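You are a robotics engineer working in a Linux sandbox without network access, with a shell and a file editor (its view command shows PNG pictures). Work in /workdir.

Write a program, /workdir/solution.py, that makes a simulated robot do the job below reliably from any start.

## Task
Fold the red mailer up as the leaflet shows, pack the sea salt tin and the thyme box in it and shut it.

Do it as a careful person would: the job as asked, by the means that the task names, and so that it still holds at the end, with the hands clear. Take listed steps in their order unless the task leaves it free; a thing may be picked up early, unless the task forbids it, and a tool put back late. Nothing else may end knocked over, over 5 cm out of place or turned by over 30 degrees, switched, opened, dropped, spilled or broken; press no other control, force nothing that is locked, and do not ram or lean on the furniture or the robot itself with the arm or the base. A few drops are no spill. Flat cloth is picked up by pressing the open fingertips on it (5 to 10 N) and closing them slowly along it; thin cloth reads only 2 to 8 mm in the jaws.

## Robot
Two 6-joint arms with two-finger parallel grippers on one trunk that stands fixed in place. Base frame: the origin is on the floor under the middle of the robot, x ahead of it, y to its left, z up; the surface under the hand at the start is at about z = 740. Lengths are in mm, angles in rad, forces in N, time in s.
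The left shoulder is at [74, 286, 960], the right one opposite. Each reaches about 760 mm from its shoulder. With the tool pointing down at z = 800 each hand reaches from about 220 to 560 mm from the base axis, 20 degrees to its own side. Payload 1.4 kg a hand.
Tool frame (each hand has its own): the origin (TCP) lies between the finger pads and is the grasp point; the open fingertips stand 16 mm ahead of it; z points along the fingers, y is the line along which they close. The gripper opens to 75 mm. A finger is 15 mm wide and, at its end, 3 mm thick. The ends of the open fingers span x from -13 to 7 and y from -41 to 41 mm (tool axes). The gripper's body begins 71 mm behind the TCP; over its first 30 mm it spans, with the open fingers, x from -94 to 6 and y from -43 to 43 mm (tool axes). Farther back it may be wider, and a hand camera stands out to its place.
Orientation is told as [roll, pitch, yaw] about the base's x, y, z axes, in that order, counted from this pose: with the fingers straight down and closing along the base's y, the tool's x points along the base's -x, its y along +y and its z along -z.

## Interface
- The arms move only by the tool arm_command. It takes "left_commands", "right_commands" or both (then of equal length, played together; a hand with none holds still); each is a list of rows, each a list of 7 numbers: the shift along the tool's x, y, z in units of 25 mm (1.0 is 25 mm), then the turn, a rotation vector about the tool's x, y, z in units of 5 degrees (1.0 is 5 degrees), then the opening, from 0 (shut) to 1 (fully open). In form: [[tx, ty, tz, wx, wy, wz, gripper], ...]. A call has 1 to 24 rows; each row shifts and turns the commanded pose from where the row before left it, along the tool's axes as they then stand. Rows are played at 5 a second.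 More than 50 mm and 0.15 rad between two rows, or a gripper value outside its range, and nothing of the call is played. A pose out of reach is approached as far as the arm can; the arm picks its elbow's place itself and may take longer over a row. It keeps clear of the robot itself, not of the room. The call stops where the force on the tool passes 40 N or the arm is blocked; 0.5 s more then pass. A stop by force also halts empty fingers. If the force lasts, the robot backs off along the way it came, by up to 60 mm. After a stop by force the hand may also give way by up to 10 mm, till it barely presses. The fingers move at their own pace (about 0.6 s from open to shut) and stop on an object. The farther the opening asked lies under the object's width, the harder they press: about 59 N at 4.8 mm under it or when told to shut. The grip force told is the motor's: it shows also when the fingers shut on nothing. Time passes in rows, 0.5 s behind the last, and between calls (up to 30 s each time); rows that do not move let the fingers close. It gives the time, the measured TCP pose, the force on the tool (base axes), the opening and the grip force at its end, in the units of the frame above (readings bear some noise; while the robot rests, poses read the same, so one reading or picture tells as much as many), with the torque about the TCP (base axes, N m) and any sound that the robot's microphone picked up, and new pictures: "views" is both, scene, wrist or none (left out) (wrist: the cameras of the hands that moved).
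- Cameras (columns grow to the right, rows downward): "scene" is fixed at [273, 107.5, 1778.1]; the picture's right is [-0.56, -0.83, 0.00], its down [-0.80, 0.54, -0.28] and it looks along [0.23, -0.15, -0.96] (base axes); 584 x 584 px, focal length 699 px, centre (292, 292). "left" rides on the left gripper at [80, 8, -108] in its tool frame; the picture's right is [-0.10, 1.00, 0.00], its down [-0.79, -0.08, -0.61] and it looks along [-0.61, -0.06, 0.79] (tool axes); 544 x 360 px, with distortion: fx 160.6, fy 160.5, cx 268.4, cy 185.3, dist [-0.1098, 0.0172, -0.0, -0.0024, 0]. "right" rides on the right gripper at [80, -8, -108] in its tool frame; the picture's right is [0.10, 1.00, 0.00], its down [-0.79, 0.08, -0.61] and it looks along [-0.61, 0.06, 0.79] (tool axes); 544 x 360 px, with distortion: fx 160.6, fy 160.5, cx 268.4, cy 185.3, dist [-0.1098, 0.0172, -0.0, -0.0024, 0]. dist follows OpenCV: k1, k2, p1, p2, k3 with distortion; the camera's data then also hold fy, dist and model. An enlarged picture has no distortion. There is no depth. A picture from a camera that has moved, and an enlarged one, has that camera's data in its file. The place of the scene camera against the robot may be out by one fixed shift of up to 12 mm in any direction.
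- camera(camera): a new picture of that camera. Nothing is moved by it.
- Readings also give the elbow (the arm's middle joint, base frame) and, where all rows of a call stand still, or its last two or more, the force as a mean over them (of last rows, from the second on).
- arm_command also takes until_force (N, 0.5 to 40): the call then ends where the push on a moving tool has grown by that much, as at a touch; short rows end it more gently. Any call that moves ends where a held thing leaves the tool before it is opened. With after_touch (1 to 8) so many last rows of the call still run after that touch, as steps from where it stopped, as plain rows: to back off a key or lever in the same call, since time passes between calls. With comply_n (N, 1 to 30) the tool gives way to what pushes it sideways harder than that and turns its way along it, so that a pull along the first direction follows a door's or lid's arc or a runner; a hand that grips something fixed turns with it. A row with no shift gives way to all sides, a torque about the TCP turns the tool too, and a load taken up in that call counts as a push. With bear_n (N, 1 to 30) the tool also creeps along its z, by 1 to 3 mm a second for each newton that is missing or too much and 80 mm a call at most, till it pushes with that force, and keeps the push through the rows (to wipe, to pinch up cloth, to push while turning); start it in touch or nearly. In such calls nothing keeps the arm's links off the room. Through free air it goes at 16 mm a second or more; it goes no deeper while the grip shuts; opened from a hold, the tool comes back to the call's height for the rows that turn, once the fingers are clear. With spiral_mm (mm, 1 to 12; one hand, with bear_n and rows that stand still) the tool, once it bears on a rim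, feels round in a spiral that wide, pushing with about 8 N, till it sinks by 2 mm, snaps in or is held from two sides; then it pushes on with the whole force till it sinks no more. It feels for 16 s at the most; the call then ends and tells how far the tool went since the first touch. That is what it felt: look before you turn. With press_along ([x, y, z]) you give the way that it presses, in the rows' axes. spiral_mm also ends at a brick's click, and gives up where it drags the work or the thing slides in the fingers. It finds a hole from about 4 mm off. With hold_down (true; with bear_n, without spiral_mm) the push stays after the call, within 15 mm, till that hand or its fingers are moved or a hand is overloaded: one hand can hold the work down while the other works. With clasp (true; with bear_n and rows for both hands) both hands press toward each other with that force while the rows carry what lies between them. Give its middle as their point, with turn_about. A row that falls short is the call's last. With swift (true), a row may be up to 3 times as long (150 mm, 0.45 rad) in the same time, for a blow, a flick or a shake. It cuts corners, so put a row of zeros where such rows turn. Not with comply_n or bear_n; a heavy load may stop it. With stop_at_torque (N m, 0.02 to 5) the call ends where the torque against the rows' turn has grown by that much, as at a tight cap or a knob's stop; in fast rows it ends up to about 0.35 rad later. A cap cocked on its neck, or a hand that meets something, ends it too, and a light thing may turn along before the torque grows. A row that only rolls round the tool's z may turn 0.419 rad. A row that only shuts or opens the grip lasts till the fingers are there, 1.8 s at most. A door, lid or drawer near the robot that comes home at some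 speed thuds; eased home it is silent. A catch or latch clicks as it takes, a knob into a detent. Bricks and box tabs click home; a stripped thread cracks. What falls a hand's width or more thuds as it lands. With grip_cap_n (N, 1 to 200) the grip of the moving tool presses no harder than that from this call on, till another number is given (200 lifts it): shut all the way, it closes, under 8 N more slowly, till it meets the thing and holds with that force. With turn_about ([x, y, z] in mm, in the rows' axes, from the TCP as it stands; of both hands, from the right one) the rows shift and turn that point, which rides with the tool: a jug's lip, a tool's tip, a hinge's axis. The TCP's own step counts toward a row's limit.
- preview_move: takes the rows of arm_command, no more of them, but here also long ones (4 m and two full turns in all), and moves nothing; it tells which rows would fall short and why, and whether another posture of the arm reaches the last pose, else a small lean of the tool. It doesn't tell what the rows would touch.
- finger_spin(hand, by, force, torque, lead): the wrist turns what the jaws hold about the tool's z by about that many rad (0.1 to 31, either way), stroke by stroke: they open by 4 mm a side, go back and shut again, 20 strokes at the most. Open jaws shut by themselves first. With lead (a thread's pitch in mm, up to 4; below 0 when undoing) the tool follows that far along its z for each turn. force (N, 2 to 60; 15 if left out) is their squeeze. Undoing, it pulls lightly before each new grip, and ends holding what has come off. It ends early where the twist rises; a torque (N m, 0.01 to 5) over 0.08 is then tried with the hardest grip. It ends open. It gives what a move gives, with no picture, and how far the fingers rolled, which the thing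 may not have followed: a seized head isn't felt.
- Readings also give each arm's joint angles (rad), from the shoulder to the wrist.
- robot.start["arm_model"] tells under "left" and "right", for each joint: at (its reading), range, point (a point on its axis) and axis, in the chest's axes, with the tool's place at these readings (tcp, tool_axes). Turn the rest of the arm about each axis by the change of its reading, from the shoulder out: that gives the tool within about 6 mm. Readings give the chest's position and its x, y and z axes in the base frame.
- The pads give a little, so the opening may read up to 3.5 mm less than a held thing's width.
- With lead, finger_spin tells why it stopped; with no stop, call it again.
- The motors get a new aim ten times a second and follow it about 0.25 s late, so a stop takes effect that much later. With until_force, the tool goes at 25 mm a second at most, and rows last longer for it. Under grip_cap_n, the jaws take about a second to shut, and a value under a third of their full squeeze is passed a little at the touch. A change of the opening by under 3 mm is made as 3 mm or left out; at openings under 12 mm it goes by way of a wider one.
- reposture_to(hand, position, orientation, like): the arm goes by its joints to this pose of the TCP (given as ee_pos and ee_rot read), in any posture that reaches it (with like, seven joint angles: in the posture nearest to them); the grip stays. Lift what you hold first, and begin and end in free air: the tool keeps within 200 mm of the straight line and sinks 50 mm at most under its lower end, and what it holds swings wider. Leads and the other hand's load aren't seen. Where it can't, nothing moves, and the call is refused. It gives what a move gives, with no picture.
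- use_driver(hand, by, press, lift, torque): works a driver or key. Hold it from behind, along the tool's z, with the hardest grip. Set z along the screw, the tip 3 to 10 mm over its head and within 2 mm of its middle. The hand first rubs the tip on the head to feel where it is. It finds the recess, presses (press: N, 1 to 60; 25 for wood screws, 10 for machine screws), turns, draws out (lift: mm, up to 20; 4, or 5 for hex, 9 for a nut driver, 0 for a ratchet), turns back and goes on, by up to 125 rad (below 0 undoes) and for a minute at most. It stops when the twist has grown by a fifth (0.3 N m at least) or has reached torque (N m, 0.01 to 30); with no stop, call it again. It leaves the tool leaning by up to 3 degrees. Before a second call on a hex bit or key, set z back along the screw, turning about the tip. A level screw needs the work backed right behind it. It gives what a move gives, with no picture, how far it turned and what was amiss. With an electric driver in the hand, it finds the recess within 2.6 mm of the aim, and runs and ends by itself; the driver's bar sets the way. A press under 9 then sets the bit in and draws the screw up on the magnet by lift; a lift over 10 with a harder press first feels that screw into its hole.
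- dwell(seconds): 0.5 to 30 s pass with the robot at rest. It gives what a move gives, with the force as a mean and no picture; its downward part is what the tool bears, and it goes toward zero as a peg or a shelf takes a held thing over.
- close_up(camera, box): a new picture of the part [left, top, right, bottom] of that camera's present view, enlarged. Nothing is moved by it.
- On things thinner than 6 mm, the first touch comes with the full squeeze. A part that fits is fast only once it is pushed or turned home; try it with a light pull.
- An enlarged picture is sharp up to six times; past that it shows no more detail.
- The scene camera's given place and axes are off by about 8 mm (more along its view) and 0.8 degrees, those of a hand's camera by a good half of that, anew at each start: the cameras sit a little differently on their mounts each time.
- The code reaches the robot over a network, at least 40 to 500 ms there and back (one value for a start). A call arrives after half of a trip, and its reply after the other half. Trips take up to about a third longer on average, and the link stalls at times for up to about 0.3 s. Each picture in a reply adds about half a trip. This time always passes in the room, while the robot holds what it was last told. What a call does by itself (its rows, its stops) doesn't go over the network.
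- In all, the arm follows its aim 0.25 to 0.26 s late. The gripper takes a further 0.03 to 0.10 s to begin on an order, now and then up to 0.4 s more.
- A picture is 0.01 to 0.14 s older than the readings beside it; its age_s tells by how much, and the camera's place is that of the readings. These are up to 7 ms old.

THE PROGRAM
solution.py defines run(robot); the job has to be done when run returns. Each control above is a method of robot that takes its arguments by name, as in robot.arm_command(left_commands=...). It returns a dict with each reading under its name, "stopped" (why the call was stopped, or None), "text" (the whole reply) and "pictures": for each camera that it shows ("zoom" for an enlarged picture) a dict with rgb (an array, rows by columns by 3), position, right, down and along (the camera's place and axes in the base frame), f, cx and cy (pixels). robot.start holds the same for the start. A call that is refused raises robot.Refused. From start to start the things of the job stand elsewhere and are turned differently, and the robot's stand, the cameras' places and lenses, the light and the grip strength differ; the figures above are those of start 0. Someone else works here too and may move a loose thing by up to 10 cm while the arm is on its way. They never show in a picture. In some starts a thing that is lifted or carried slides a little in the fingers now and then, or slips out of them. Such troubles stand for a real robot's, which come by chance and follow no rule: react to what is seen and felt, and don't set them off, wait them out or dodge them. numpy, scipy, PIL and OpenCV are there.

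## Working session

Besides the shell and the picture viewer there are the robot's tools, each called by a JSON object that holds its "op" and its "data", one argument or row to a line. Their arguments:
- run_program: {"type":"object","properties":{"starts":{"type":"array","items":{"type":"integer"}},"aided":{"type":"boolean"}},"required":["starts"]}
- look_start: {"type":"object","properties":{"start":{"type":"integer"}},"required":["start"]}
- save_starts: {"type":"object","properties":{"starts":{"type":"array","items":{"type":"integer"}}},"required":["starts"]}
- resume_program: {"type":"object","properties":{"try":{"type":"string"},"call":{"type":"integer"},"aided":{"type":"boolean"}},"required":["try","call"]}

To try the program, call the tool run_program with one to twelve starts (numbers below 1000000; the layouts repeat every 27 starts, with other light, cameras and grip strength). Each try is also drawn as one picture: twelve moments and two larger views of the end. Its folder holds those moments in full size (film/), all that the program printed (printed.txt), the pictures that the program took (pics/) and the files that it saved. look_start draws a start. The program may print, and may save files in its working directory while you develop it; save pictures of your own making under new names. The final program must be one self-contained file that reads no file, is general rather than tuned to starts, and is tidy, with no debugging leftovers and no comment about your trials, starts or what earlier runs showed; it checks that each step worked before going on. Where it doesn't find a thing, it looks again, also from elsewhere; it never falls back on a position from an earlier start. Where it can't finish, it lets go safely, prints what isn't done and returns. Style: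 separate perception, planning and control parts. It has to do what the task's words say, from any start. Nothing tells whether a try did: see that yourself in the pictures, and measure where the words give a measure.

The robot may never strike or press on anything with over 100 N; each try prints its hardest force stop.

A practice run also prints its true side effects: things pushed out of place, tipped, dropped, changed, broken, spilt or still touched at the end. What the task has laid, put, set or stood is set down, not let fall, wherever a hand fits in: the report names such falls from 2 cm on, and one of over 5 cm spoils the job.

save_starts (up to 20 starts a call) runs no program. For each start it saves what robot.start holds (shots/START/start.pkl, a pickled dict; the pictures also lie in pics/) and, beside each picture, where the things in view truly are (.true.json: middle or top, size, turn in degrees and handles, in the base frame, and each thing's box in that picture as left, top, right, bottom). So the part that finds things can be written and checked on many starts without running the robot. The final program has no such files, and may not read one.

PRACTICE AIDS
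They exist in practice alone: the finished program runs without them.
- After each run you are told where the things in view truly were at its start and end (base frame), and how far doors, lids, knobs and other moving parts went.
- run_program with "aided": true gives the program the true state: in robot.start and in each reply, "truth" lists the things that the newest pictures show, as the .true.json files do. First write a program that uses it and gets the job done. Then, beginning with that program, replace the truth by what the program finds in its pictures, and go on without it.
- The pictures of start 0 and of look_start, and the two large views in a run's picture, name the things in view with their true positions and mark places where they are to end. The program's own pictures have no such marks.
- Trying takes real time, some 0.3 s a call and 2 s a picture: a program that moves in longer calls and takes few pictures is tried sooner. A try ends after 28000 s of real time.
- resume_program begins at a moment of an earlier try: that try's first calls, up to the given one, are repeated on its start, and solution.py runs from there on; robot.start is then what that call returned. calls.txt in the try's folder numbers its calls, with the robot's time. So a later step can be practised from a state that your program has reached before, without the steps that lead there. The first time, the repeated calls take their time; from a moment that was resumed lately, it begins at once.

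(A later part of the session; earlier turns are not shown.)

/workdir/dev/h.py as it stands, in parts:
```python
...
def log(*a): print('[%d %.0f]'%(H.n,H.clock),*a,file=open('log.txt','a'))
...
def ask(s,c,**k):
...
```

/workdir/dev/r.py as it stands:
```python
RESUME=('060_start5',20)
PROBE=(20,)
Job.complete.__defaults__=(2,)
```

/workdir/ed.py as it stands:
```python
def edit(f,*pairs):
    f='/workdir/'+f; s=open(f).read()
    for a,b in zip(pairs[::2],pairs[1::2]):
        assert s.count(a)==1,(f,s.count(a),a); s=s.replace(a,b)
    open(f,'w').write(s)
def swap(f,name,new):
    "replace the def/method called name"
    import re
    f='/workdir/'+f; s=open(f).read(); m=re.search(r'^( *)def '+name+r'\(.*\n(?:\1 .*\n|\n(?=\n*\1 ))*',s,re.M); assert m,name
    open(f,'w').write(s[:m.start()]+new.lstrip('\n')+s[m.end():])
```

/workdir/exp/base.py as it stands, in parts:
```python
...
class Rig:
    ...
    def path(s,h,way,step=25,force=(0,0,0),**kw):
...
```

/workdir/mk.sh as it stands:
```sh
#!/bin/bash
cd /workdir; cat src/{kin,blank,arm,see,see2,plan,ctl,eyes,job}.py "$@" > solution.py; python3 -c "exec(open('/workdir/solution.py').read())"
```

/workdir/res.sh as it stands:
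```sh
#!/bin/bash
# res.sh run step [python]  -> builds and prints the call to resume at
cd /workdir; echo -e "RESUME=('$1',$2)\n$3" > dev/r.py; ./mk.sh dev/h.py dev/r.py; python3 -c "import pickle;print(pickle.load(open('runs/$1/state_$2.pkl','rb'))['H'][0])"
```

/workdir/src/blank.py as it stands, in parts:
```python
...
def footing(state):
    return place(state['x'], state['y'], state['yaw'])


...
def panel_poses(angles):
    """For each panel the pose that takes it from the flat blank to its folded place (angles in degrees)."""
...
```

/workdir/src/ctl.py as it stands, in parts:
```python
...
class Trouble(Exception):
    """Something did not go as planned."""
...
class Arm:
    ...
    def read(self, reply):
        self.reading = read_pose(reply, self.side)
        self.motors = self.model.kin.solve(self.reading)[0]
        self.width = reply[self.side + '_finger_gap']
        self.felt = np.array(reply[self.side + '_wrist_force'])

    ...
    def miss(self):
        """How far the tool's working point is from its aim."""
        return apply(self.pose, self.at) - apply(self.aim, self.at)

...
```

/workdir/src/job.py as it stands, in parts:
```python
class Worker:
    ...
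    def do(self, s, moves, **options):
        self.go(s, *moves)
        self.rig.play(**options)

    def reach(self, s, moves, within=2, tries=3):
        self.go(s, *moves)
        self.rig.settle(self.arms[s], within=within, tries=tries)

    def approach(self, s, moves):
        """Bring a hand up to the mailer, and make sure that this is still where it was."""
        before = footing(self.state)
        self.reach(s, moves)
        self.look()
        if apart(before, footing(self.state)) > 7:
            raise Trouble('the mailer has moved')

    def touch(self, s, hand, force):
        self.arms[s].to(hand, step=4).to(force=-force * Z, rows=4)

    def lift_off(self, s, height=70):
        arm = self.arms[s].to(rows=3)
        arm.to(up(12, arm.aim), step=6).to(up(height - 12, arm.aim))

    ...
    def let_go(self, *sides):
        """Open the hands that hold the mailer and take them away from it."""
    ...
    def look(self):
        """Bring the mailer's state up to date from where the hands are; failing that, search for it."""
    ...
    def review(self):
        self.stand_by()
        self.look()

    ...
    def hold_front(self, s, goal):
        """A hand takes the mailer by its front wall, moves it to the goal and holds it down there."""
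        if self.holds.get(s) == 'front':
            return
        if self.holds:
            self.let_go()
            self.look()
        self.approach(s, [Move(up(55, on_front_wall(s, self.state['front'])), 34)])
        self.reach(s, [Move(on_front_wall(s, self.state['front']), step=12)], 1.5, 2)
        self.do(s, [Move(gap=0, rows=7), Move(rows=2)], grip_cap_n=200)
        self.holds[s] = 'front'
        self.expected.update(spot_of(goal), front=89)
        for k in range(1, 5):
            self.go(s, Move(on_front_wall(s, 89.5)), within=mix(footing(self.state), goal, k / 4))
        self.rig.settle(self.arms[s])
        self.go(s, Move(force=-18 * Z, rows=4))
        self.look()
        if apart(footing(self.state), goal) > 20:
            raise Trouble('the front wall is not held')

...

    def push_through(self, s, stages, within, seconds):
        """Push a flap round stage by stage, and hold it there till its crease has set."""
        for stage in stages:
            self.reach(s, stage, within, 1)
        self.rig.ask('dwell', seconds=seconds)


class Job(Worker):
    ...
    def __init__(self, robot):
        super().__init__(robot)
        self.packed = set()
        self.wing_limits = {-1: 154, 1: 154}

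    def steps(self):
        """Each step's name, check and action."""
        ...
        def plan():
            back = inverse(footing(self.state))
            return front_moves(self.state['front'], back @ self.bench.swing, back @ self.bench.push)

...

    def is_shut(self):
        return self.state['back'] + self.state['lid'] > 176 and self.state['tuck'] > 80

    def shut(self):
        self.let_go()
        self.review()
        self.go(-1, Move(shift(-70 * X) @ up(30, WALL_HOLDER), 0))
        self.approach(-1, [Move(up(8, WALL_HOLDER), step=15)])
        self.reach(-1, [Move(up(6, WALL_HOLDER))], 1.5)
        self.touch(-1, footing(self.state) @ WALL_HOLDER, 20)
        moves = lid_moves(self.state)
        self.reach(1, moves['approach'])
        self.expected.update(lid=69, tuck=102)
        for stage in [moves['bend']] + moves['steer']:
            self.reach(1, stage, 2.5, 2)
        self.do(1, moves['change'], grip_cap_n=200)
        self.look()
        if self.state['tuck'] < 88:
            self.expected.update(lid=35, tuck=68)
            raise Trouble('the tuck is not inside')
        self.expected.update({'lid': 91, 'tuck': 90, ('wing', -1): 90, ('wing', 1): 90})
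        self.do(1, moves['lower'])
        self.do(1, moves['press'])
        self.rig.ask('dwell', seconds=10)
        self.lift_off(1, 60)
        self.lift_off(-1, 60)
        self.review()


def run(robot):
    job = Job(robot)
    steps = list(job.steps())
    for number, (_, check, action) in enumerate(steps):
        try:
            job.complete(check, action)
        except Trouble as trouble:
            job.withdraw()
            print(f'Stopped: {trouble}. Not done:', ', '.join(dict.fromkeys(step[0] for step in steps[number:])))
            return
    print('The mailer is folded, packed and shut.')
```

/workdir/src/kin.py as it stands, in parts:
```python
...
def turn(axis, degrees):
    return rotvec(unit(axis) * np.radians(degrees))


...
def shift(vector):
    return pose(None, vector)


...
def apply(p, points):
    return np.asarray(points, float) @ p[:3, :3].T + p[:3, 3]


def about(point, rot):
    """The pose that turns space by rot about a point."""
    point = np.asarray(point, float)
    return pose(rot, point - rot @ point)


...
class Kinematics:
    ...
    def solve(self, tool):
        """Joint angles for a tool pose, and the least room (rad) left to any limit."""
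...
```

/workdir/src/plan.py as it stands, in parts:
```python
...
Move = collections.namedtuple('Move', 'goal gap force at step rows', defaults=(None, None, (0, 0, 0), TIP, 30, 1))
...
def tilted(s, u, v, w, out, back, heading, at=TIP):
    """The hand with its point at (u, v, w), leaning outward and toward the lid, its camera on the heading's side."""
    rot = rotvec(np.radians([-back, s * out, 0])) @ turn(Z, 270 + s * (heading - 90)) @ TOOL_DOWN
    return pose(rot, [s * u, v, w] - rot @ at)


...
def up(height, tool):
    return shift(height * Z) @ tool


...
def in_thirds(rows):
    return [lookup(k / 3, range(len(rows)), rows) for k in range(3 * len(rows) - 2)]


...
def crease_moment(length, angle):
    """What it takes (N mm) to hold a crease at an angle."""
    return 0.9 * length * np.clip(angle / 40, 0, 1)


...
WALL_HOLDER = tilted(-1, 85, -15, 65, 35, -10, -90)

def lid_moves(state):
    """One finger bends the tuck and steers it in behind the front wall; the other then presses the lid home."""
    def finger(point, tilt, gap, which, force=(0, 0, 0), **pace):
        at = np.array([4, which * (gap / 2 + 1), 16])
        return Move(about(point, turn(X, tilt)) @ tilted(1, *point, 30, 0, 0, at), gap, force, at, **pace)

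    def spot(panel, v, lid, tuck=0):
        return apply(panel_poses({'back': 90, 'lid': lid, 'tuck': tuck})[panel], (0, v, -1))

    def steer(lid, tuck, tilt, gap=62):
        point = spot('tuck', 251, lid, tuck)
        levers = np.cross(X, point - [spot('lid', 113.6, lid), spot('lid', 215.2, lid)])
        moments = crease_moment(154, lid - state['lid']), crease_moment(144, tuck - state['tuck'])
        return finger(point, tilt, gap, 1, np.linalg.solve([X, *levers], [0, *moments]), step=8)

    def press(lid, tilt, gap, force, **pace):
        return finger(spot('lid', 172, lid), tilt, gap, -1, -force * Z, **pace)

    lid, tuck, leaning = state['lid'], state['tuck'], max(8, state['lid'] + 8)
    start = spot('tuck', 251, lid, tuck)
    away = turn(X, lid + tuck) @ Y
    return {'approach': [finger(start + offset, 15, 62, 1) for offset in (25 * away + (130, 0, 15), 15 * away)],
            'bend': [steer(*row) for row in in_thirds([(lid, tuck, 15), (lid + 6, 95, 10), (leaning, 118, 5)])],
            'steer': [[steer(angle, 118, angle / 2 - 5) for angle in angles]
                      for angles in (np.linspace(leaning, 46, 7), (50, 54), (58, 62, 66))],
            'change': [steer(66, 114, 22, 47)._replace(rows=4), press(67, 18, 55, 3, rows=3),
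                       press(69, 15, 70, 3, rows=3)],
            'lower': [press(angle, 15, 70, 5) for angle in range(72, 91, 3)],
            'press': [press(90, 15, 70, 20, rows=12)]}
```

{"op": "resume_program", "data": {
  "try": "060_start5",
  "call": 580,
  "aided": true
}}

```text
start 5: the program ran to its end; ended at 1091 s after 175 calls; force stops 0; side effects: none; picture: runs/061_start5/film.png
truly, at the start (base frame, mm): red mailer middle [507.0, 4.0, 741.0], turned 83.0 degrees; sea salt tin middle [290.0, 331.0, 749.0], turned 61.0 degrees; red mailer inside top [503.0, 4.0, 743.0], turned 83.0 degrees; thyme box middle [461.0, -302.0, 749.0], turned -6.0 degrees; red mailer right lid wing middle [355.0, 122.0, 741.0], turned to 0.0 degrees (shut 90.0, open 0.0); red mailer tuck flap middle [266.0, 33.0, 741.0], turned to -0.0 degrees (shut 90.0, open 0.0); red mailer lid middle [343.0, 23.0, 741.0], turned to -0.0 degrees (shut 90.0, open 0.0); grooved side middle [290.0, -455.0, 764.0], turned 90.0 degrees; red mailer right back ear middle [438.0, 121.0, 741.0], turned to 0.0 degrees (shut 90.0, open 0.0); grooved side middle [360.0, -455.0, 764.0], turned -90.0 degrees; red mailer back wall middle [424.0, 14.0, 741.0], turned to -0.0 degrees (shut 90.0, open 0.0); red mailer left lid wing middle [332.0, -75.0, 741.0], turned to 0.0 degrees (shut 90.0, open 0.0); red mailer right outer wall middle [521.0, 122.0, 741.0], turned to -0.0 degrees (shut 90.0, open 0.0); red mailer right wall top middle [525.0, 156.0, 741.0], turned to 0.0 degrees (shut 90.0, open 0.0); carved tile middle [450.0, -440.0, 748.0], turned -96.0 degrees; red mailer right inner wall middle [529.0, 189.0, 741.0], turned to 0.0 degrees (shut 90.0, open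 0.0)
truly, at the end (base frame, mm): red mailer middle [393.0, 2.0, 741.0], turned -96.0 degrees; sea salt tin middle [405.0, 35.0, 752.0], turned -6.0 degrees; red mailer inside top [397.0, 1.0, 743.0], turned -96.0 degrees; thyme box middle [393.0, -35.0, 752.0], turned -6.0 degrees; red mailer right lid wing middle [391.0, -76.0, 835.0], turned to 89.2 degrees (shut 90.0, open 0.0); red mailer left lid wing middle [407.0, 74.0, 835.0], turned to 99.3 degrees (shut 90.0, open 0.0); red mailer left wall top middle [402.0, 87.0, 802.0], turned to 93.6 degrees (shut 90.0, open 0.0); red mailer right wall top middle [385.0, -83.0, 802.0], turned to 93.4 degrees (shut 90.0, open 0.0); red mailer left outer wall middle [402.0, 90.0, 772.0], turned to 89.6 degrees (shut 90.0, open 0.0); red mailer right outer wall middle [384.0, -86.0, 772.0], turned to 89.6 degrees (shut 90.0, open 0.0); red mailer left inner wall middle [401.0, 83.0, 772.0], turned to 85.7 degrees (shut 90.0, open 0.0); red mailer left front ear middle [372.0, 90.0, 771.0], turned to 89.5 degrees (shut 90.0, open 0.0); red mailer right inner wall middle [385.0, -79.0, 772.0], turned to 85.9 degrees (shut 90.0, open 0.0); red mailer lid middle [418.0, -1.0, 846.0], turned to 29.4 degrees (shut 90.0, open 0.0); red mailer tuck flap middle [366.0, 5.0, 885.0], turned to 69.1 degrees (shut 90.0, open 0.0); carved tile middle [450.0, -440.0, 748.0], turned -96.0 degrees
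truly, parts that move: red mailer right lid wing turns from 90 (shut) to 0 (open) degrees: 0 at the start, 0 to 149.7 on the way, 89.2 at the end; red mailer tuck flap turns from 90 (shut) to 0 (open) degrees: -0 at the start, -0.4 to 115.8 on the way, 69.1 at the end; red mailer lid turns from 90 (shut) to 0 (open) degrees: -0 at the start, -35.8 to 57.2 on the way, 29.4 at the end; red mailer right back ear turns from 90 (shut) to 0 (open) degrees: 0 at the start, 0 to 89.5 on the way, 89.5 at the end; red mailer back wall turns from 90 (shut) to 0 (open) degrees: -0 at the start, -0 to 91.3 on the way, 91.2 at the end; red mailer left lid wing turns from 90 (shut) to 0 (open) degrees: 0 at the start, 0 to 166.7 on the way, 99.3 at the end; red mailer right outer wall turns from 90 (shut) to 0 (open) degrees: -0 at the start, -0 to 89.6 on the way, 89.6 at the end; red mailer right wall top turns from 90 (shut) to 0 (open) degrees: 0 at the start, 0 to 93.6 on the way, 93.4 at the end
20!shut:the tuck is not inside | 20#2 | 20!shut:the tuck is not inside | FAILED 20 the tuck is not inside n=755
```

```bash
cd /workdir && cat > pl.sh <<'E'
#!/bin/bash
# pl.sh run : compact probe log
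awk '{ if ($3=="P") {printf " => %s %s %s %s\n",$4,$5,$8,$9} else if ($3 ~ /:/) {$2=""; printf "%s",substr($0,1,70)} else print substr($0,1,170)}' /workdir/runs/$1/log.txt
E
chmod +x pl.sh; ./pl.sh 061_start5 | head -60
```

```text
[581 965]    
[581 965] STEP 20 shut the lid
[582  shut:1 l m59,-21,32 g14 F0,-7,-2 => ld-12 tk66 @1,-2,0 tilt0
[585  shut:1 l m-2,1,-1 g0 F1,-11,-2 => ld-12 tk66 @1,-2,0 tilt0
[588  shut:2 l m-1,-3,0 g0 F2,-11,-2 r m2,-2,0 g0 F1,4,1 => ld-12 tk66 @1,-2,0 tilt0
[593 975] LOOK shut:2 s344/382 l181/259 r166/240 @420,5,-89 t-0 e-1.0,1.4,-0.0 T0 ld=-12(-12) tk=66(66)
[594  shut:4 l m-1,-4,1 g0 F-3,-7,3 => ld-12 tk66 @1,-1,0 tilt0
[597  shut:4 l m0,2,1 g0 F-1,-8,2 => ld-12 tk66 @1,-1,0 tilt0
[600  shut:4 l m0,1,0 g0 F-1,-9,1 => ld-12 tk66 @1,-1,0 tilt0
[605 981] LOOK shut:4 s332/371 l256/279 r150/222 @420,5,-89 t0 e-0.9,1.7,-0.1 T0
[606  shut:5 l m1,0,1 g0 F0,-9,2 => ld-12 tk66 @1,-2,0 tilt0
[609  shut:8 l m1,2,2 g0 F1,1,21 r m1,-1,0 g62 F6,-11,-5 => ld-12 tk66 @1,-2,0 tilt0
[612  shut:11 r m5,11,7 g62 F2,-1,7 => ld0 tk116 @1,-2,0 tilt0
[615  shut:11 r m4,-2,0 g62 F2,0,7 => ld13 tk116 @1,-2,0 tilt0
[618  shut:11 r m3,-11,-6 g62 F7,-9,3 => ld13 tk116 @1,-2,0 tilt0
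[621  shut:11 r m7,16,-1 g62 F-4,8,-1 => ld13 tk69 @1,-2,0 tilt0
[624  shut:11 r m5,11,0 g62 F-5,9,-2 => ld16 tk68 @1,-2,0 tilt0
[627  shut:11 r m4,7,0 g62 F1,3,-5 => ld18 tk68 @1,-2,0 tilt0
[630  shut:11 r m2,13,6 g62 F-4,8,-2 => ld19 tk68 @1,-3,0 tilt0
[633  shut:11 r m0,11,6 g62 F3,1,4 => ld21 tk68 @1,-3,0 tilt0
[636  shut:11 r m0,7,5 g62 F3,2,5 => ld23 tk68 @1,-3,0 tilt0
[639  shut:11 r m-3,16,12 g62 F0,2,5 => ld25 tk68 @1,-3,0 tilt0
[642  shut:11 r m-3,12,9 g62 F2,0,6 => ld28 tk68 @1,-3,0 tilt0
[645  shut:11 r m-3,10,8 g62 F6,-3,3 => ld30 tk68 @1,-3,0 tilt0
[648  shut:12 r m-4,19,16 g70 F3,-1,5 => ld37 tk66 @2,-5,-1 tilt0
[653 1012] LOOK shut:13 s53/90 l199/208 r74/118 @416,4,-91 t-0 e-1.6,1.1,-0.7 T0 ld=39(37) tk=64(66)
[653 1012] ## 20!shut:the tuck is not inside
[654  withdraw:11 l m2,2,7 g20 F2,-1,-3 => ld36 tk66 @2,-1,1 tilt0
[657  withdraw:14 l m-1,0,-1 g0 F2,-11,-1 => ld36 tk66 @2,-2,1 tilt0
[660  withdraw:11 r m-3,0,7 g73 F-1,-1,-4 => ld19 tk66 @6,-23,-3 tilt0
[663  withdraw:14 r m3,-1,-1 g0 F-2,-10,-2 => ld19 tk66 @6,-23,-3 tilt0
[666  complete:10 l m-3,-4,0 g0 F1,-10,-1 r m3,-3,2 g0 F-2,-10,-1 => ld19 tk66 @6,-23,-3 tilt0
[671 1028] LOOK complete:10 s204/268 l234/299 r206/268 @394,-0,-95 t-0 e-1.0,1.1,-0.2 T0 ld=18(19) tk=69(66)
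[671 1028] ## 20#2
[672  shut:2 l m-1,-2,3 g0 F-4,9,0 r m1,-2,1 g0 F-1,8,0 => ld19 tk66 @1,-1,0 tilt0
[677 1031] LOOK shut:2 s204/268 l273/309 r194/219 @394,-0,-95 t-0 e-1.0,1.0,-0.4 T0
[678  shut:4 l m0,-2,2 g0 F0,1,4 => ld19 tk66 @1,-1,0 tilt0
[681  shut:4 l m0,-1,-1 g0 F-2,-1,3 => ld19 tk66 @1,-1,0 tilt0
[686 1035] LOOK shut:4 s199/255 l231/258 r152/173 @394,-0,-95 t0 e-1.0,1.1,-0.5 T0
[687  shut:5 l m2,0,1 g0 F0,-3,3 => ld19 tk66 @1,-1,0 tilt0
[690  shut:5 l m0,-1,0 g0 F1,-4,2 => ld19 tk66 @1,-1,0 tilt0
[693  shut:8 l m0,1,2 g0 F1,0,21 r m1,1,2 g63 F6,-5,-2 => ld19 tk66 @1,-1,0 tilt0
[696  shut:11 r m2,2,3 g63 F5,-10,2 => ld27 tk116 @1,-1,0 tilt0
[699  shut:11 r m2,0,1 g63 F7,-9,2 => ld29 tk116 @1,-1,0 tilt0
[702  shut:11 r m3,1,1 g63 F-5,4,2 => ld35 tk116 @1,-1,0 tilt0
[705  shut:11 r m2,0,0 g63 F-3,3,2 => ld35 tk116 @1,-1,0 tilt0
[708  shut:11 r m2,0,0 g63 F-4,3,2 => ld44 tk116 @1,-1,0 tilt0
[711  shut:11 r m2,1,1 g63 F1,-2,6 => ld55 tk116 @1,-1,0 tilt0
[714  shut:11 r m2,2,-2 g63 F8,-6,4 => ld57 tk116 @1,-1,0 tilt0
[717  shut:11 r m1,2,-1 g63 F8,-5,2 => ld46 tk111 @1,-1,0 tilt0
[720  shut:12 r m-4,23,18 g69 F4,-2,4 => ld34 tk83 @2,-4,-1 tilt0
[725 1060] LOOK shut:13 s100/115 l200/210 r64/87 @392,0,-96 t-0 e-2.5,1.7,-0.6 T0 ld=36(34) tk=83(83)
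[725 1060] ## 20!shut:the tuck is not inside
[726  withdraw:11 l m3,3,4 g20 F2,0,-4 => ld34 tk83 @2,-2,1 tilt0
[729  withdraw:14 l m-1,0,1 g0 F2,-10,-1 => ld34 tk83 @2,-3,1 tilt0
[732  withdraw:11 r m-3,3,7 g75 F0,-1,-3 => ld29 tk69 @2,-4,-0 tilt0
[735  withdraw:14 r m4,0,-1 g0 F-1,-10,-1 => ld29 tk69 @2,-4,-0 tilt0
[738  complete:10 l m-4,-4,1 g0 F2,-9,-2 r m3,-2,1 g0 F-2,-10,-1 => ld29 tk69 @2,-4,-0 tilt0
[743 1077] LOOK complete:10 s170/258 l243/270 r201/238 @390,-0,-96 t-0 e-1.2,1.8,0.0 T0 ld=29(29) tk=70(69)
[743 1077] ## FAILED 20 the tuck is not inside
```

```bash
cd /workdir && cat > /tmp/e.py <<'E'
import sys; sys.path.insert(0,'/workdir')
from ed import *
swap('src/plan.py','lid_moves','''def lid_moves(state):
    """The jaws pinch lid and tuck into a V and steer the tuck in behind the front wall; one finger presses home."""
    def finger(point, tilt, gap, which, force=(0, 0, 0), **pace):
        at = np.array([4, which * (gap / 2 + 1), 16])
        return Move(about(point, turn(X, tilt)) @ tilted(1, *point, 30, 0, 0, at), gap, force, at, **pace)

    def spot(panel, v, lid, tuck=0):
        return apply(panel_poses({'back': 90, 'lid': lid, 'tuck': tuck})[panel], (0, v, -1))

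    def bend(lid, tuck, tilt, gap=62, share=1, rows=1):
        point = spot('tuck', 250, lid, tuck)
        levers = np.cross(X, point - [spot('lid', 113.6, lid), spot('lid', 215.2, lid)])
        moments = crease_moment(180, 1.5 * (lid - state['lid'])), share * crease_moment(144, tuck - state['tuck'])
        return finger(point, tilt, gap, 1, np.linalg.solve([X, *levers], [0, *moments]), step=8, rows=rows)

    def steer(lid, rows=1):
        return bend(lid, 118, max(-12, lid - 28), 39, 0.6, rows)

    def press(lid, tilt, gap, force, **pace):
        return finger(spot('lid', 181, lid), tilt, gap, -1, -force * Z, **pace)

    lid, tuck, leaning = state['lid'], state['tuck'], max(10, state['lid'] + 6)
    start, away = spot('tuck', 250, lid, tuck), turn(X, lid + tuck) @ Y
    rows = [(lid, tuck, 15), (lid + 4, 95, 5), (leaning, 118, max(-12, leaning - 28))]
    return {'approach': [finger(start + offset, 15, 62, 1) for offset in (25 * away + (130, 0, 15), 15 * away)],
            'bend': [bend(*row) for row in in_thirds(rows)],
            'pinch': [steer(leaning, 6)],
            'steer': [[steer(angle) for angle in angles] for angles in (np.linspace(leaning, 46, 7), range(50, 71, 4))],
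            'change': [press(70, 24, 46, 3, rows=3), press(71, 15, 70, 3, rows=3)],
            'lower': [press(angle, 15, 70, 5) for angle in range(75, 91, 3)],
            'press': [press(90, 15, 70, 20, rows=12)]}
''')
edit('src/job.py','''        moves = lid_moves(self.state)
        self.reach(1, moves['approach'])
        self.expected.update(lid=69, tuck=102)
        for stage in [moves['bend']] + moves['steer']:
            self.reach(1, stage, 2.5, 2)
''','''        self.holds[-1] = 'wall'
        moves = lid_moves(self.state)
        self.reach(1, moves['approach'])
        self.expected.update(lid=71, tuck=102)
        self.do(1, moves['bend'])
        self.do(1, moves['pinch'], grip_cap_n=8)
        for stage in moves['steer']:
            self.reach(1, stage, 4, 2)
''','''        self.lift_off(-1, 60)
        self.review()
''','''        self.let_go()
        self.review()
''')
E
python3 /tmp/e.py; grep -n "WALL_HOLDER =" src/plan.py; ./res.sh 060_start5 20 "PROBE=(20,)\nJob.complete.__defaults__=(2,)"
```

```text
386:WALL_HOLDER = tilted(-1, 85, -15, 65, 35, -10, -90)
580
```

{"op": "resume_program", "data": {
  "try": "060_start5",
  "call": 580,
  "aided": true
}}

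```text
start 5: the program ran to its end; ended at 1037 s after 85 calls; force stops 0; side effects: none; picture: runs/062_start5/film.png
truly, at the start (base frame, mm): red mailer middle [507.0, 4.0, 741.0], turned 83.0 degrees; sea salt tin middle [290.0, 331.0, 749.0], turned 61.0 degrees; red mailer inside top [503.0, 4.0, 743.0], turned 83.0 degrees; thyme box middle [461.0, -302.0, 749.0], turned -6.0 degrees; red mailer right lid wing middle [355.0, 122.0, 741.0], turned to 0.0 degrees (shut 90.0, open 0.0); red mailer tuck flap middle [266.0, 33.0, 741.0], turned to -0.0 degrees (shut 90.0, open 0.0); red mailer lid middle [343.0, 23.0, 741.0], turned to -0.0 degrees (shut 90.0, open 0.0); grooved side middle [290.0, -455.0, 764.0], turned 90.0 degrees; red mailer right back ear middle [438.0, 121.0, 741.0], turned to 0.0 degrees (shut 90.0, open 0.0); grooved side middle [360.0, -455.0, 764.0], turned -90.0 degrees; red mailer back wall middle [424.0, 14.0, 741.0], turned to -0.0 degrees (shut 90.0, open 0.0); red mailer left lid wing middle [332.0, -75.0, 741.0], turned to 0.0 degrees (shut 90.0, open 0.0); red mailer right outer wall middle [521.0, 122.0, 741.0], turned to -0.0 degrees (shut 90.0, open 0.0); red mailer right wall top middle [525.0, 156.0, 741.0], turned to 0.0 degrees (shut 90.0, open 0.0); carved tile middle [450.0, -440.0, 748.0], turned -96.0 degrees; red mailer right inner wall middle [529.0, 189.0, 741.0], turned to 0.0 degrees (shut 90.0, open 0.0)
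truly, at the end (base frame, mm): red mailer middle [422.0, 8.0, 741.0], turned -89.0 degrees; sea salt tin middle [430.0, 41.0, 752.0], turned 1.0 degrees; red mailer inside top [426.0, 8.0, 743.0], turned -89.0 degrees; thyme box middle [424.0, -28.0, 752.0], turned 1.0 degrees; red mailer right wall top middle [424.0, -78.0, 802.0], turned to 93.5 degrees (shut 90.0, open 0.0); red mailer left wall top middle [421.0, 93.0, 802.0], turned to 93.7 degrees (shut 90.0, open 0.0); red mailer right outer wall middle [424.0, -81.0, 772.0], turned to 89.6 degrees (shut 90.0, open 0.0); red mailer left outer wall middle [421.0, 96.0, 772.0], turned to 89.6 degrees (shut 90.0, open 0.0); red mailer right lid wing middle [425.0, -70.0, 778.0], turned to 89.3 degrees (shut 90.0, open 0.0); red mailer right inner wall middle [424.0, -74.0, 772.0], turned to 85.9 degrees (shut 90.0, open 0.0); red mailer left inner wall middle [421.0, 89.0, 772.0], turned to 85.7 degrees (shut 90.0, open 0.0); red mailer right front ear middle [394.0, -78.0, 771.0], turned to 89.5 degrees (shut 90.0, open 0.0); red mailer left lid wing middle [423.0, 81.0, 778.0], turned to 99.3 degrees (shut 90.0, open 0.0); red mailer left front ear middle [391.0, 92.0, 771.0], turned to 89.5 degrees (shut 90.0, open 0.0); carved tile middle [450.0, -440.0, 748.0], turned -96.0 degrees; red mailer lid middle [423.0, 8.0, 800.0], turned to 91.5 degrees (shut 90.0, open 0.0)
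truly, parts that move: red mailer right lid wing turns from 90 (shut) to 0 (open) degrees: 0 at the start, 0 to 89.3 on the way, 89.3 at the end; red mailer tuck flap turns from 90 (shut) to 0 (open) degrees: -0 at the start, -0 to 115.8 on the way, 88.1 at the end; red mailer lid turns from 90 (shut) to 0 (open) degrees: -0 at the start, -12.3 to 91.5 on the way, 91.5 at the end; red mailer right back ear turns from 90 (shut) to 0 (open) degrees: 0 at the start, 0 to 89.5 on the way, 89.5 at the end; red mailer back wall turns from 90 (shut) to 0 (open) degrees: -0 at the start, -0 to 91.3 on the way, 91.1 at the end; red mailer left lid wing turns from 90 (shut) to 0 (open) degrees: 0 at the start, 0 to 99.4 on the way, 99.3 at the end; red mailer right outer wall turns from 90 (shut) to 0 (open) degrees: -0 at the start, -0 to 89.6 on the way, 89.6 at the end; red mailer right wall top turns from 90 (shut) to 0 (open) degrees: 0 at the start, 0 to 93.5 on the way, 93.5 at the end
DONE n=665
```

```bash
cd /workdir; ./pl.sh 062_start5 | tail -22; ls runs/062_start5/film | tail -4
```

```text
[605 981] LOOK shut:4 s330/371 l255/278 r155/225 @420,5,-89 t0 e-0.9,1.8,-0.1 T0
[606  shut:5 l m1,0,1 g0 F0,-3,3 => ld-12 tk66 @1,-2,0 tilt0
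[609  shut:5 l m1,3,2 g0 F0,1,3 => ld-12 tk66 @1,-2,0 tilt0
[612  shut:5 l m0,-1,-1 g0 F0,-2,2 => ld-12 tk66 @1,-2,0 tilt0
[615  shut:9 l m-1,-1,1 g0 F1,0,21 r m1,-3,0 g62 F7,-12,-4 => ld-12 tk66 @1,-2,0 tilt0
[618  shut:9 r m-1,3,1 g62 F7,-12,-4 => ld-12 tk66 @1,-2,0 tilt0
[621  shut:9 r m0,1,1 g62 F5,-7,-2 => ld-12 tk66 @1,-2,0 tilt0
[624  shut:11 r m1,-2,-1 g62 F3,-13,0 => ld4 tk116 @1,-2,0 tilt0
[627  shut:12 r m1,-2,0 g37 F-6,13,4 => ld10 tk116 @1,-2,0 tilt0
[630  shut:14 r m2,0,5 g38 F-3,5,4 => ld40 tk116 @1,-2,0 tilt0
[633  shut:14 r m1,1,6 g38 F7,-6,6 => ld40 tk116 @1,-2,0 tilt0
[636  shut:14 r m1,0,3 g38 F9,-10,7 => ld44 tk116 @1,-2,0 tilt0
[639  shut:14 r m3,-1,0 g38 F1,-2,7 => ld70 tk116 @1,-2,0 tilt0
[642  shut:15 r m0,10,6 g70 F3,-4,2 => ld64 tk105 @1,-2,0 tilt0
[647 1010] LOOK shut:16 s103/115 l207/212 r103/134 @420,5,-89 t0 e-1.3,1.8,-0.2 T0 ld=64(64) tk=105(105)
[648  shut:21 r m5,1,-1 g70 F1,2,8 => ld91 tk88 @1,-2,0 tilt0
[651  shut:22 r m5,-3,-2 g70 F3,-2,20 => ld92 tk88 @1,-2,0 tilt0
[654  shut:23 => ld92 tk88 @1,-2,0 tilt0
[657  shut:25 l m-1,7,-1 g0 F1,-9,-1 r m4,3,5 g70 F2,0,-4 => ld92 tk88 @0,-3,0 tilt0
[660  shut:26 l m-3,-2,0 g0 F3,-11,-2 r m2,-2,-1 g0 F-1,-9,-1 => ld92 tk88 @0,-3,0 tilt0
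[665 1036] LOOK shut:26 s273/305 l203/296 r236/287 @419,5,-90 t-0 e-0.4,1.7,-0.2 T0 ld=85(92) tk=90(88) Lw=90(99) Rw=90(89)
[665 1036] ## DONE
08_1017s.png
09_1037s.png
10_1037s.png
11_1037s.png
```

```bash
cd /workdir && cat off/show.py; python3 off/show.py 520 062_start5:665
```

```text
"show.py size run:call ..."
exec(open('/workdir/off/lib.py').read())
ims=[]
for a in sys.argv[2:]:
    r,n=a.split(':'); l=[l for l in looks(r) if l['n']==int(n)][0]; st=l['got'] or {**l['last'],**l['truth']}
    ims+=[overlay(v,st,a) for v in views_of(l)]
sheet(ims,3,int(sys.argv[1]))
```

View /workdir/pics/m.png

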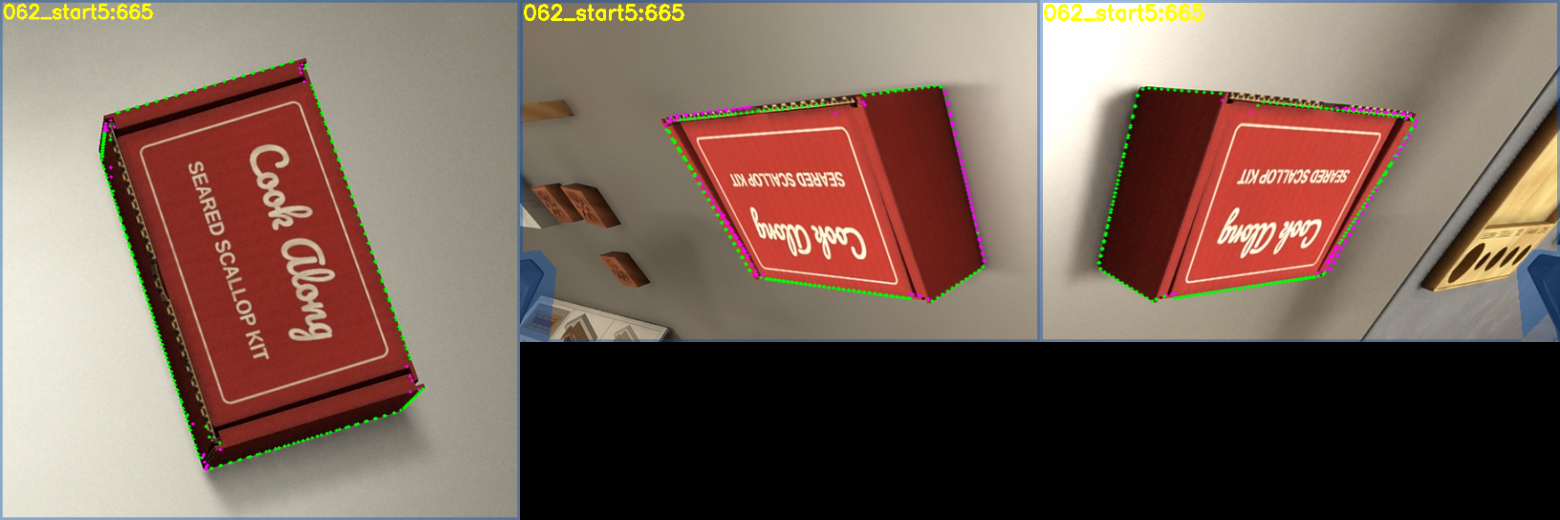

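```bash
cd /workdir && cat > /tmp/e.py <<'E'
import sys; sys.path.insert(0,'/workdir')
from ed import *
s=open('src/job.py').read()
a=s.index('    def is_shut(self):'); b=s.index('\n\ndef run(robot)')
s=s[:a]+'''    def is_tucked(self):
        return self.state['lid'] > 57 and self.state['tuck'] > np.interp(self.state['lid'], [60, 85], [92, 78])

    def is_shut(self):
        return self.pressed_home and self.is_tucked() and self.state['lid'] > 81

    def steer_tuck(self, moves):
        self.reach(1, moves['approach'])
        self.expected.update(lid=68, tuck=103)
        self.do(1, moves['bend'])
        self.do(1, moves['pinch'], grip_cap_n=8)
        for stage in moves['steer']:
            self.reach(1, stage, 4, 2)
        self.do(1, moves['change'], grip_cap_n=200)
        self.look()
        if not self.is_tucked():
            self.expected.update(lid=35, tuck=68)
            raise Trouble('the tuck is not inside')

    def shut(self):
        self.hold_side_wall()
        moves = lid_moves(self.state)
        if self.is_tucked():
            self.reach(1, moves['above'], 3)
        else:
            self.steer_tuck(moves)
        self.expected.update(lid=91, tuck=89)
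        self.do(1, moves['lower'])
        self.do(1, moves['press'])
        self.rig.ask('dwell', seconds=12)
        self.pressed_home = self.arms[1].miss()[2] < 4
        self.lift_off(1, 60)
        self.let_go()
        self.review()
'''+s[b:]
open('src/job.py','w').write(s)
edit('src/job.py','''    def push_through(self''','''    def hold_side_wall(self):
        """The left hand holds the mailer down by the top of its side wall."""
        self.let_go()
        self.review()
        self.approach(-1, [Move(shift(-70 * X) @ up(30, WALL_HOLDER), 0), Move(up(10, WALL_HOLDER), step=15)])
        self.reach(-1, [Move(up(6, WALL_HOLDER))], 1.5)
        self.touch(-1, footing(self.state) @ WALL_HOLDER, 20)
        self.holds[-1] = 'side'

    def push_through(self''','''        self.wing_limits = {-1: 154, 1: 154}
''','''        self.wing_limits = {-1: 154, 1: 154}
        self.pressed_home = False
''')
edit('src/plan.py','''            'change': [press(70, 24, 46, 3, rows=3), press(71, 15, 70, 3, rows=3)],
''','''            'change': [press(72, 24, 46, 4, rows=3), press(73, 15, 70, 4, rows=3)],
            'above': [finger((u, -5, 115), 15, 70, -1) for u in (130, 0)],
''')
E
python3 /tmp/e.py; ./mk.sh dev/h.py
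```

```text
(no output)
```

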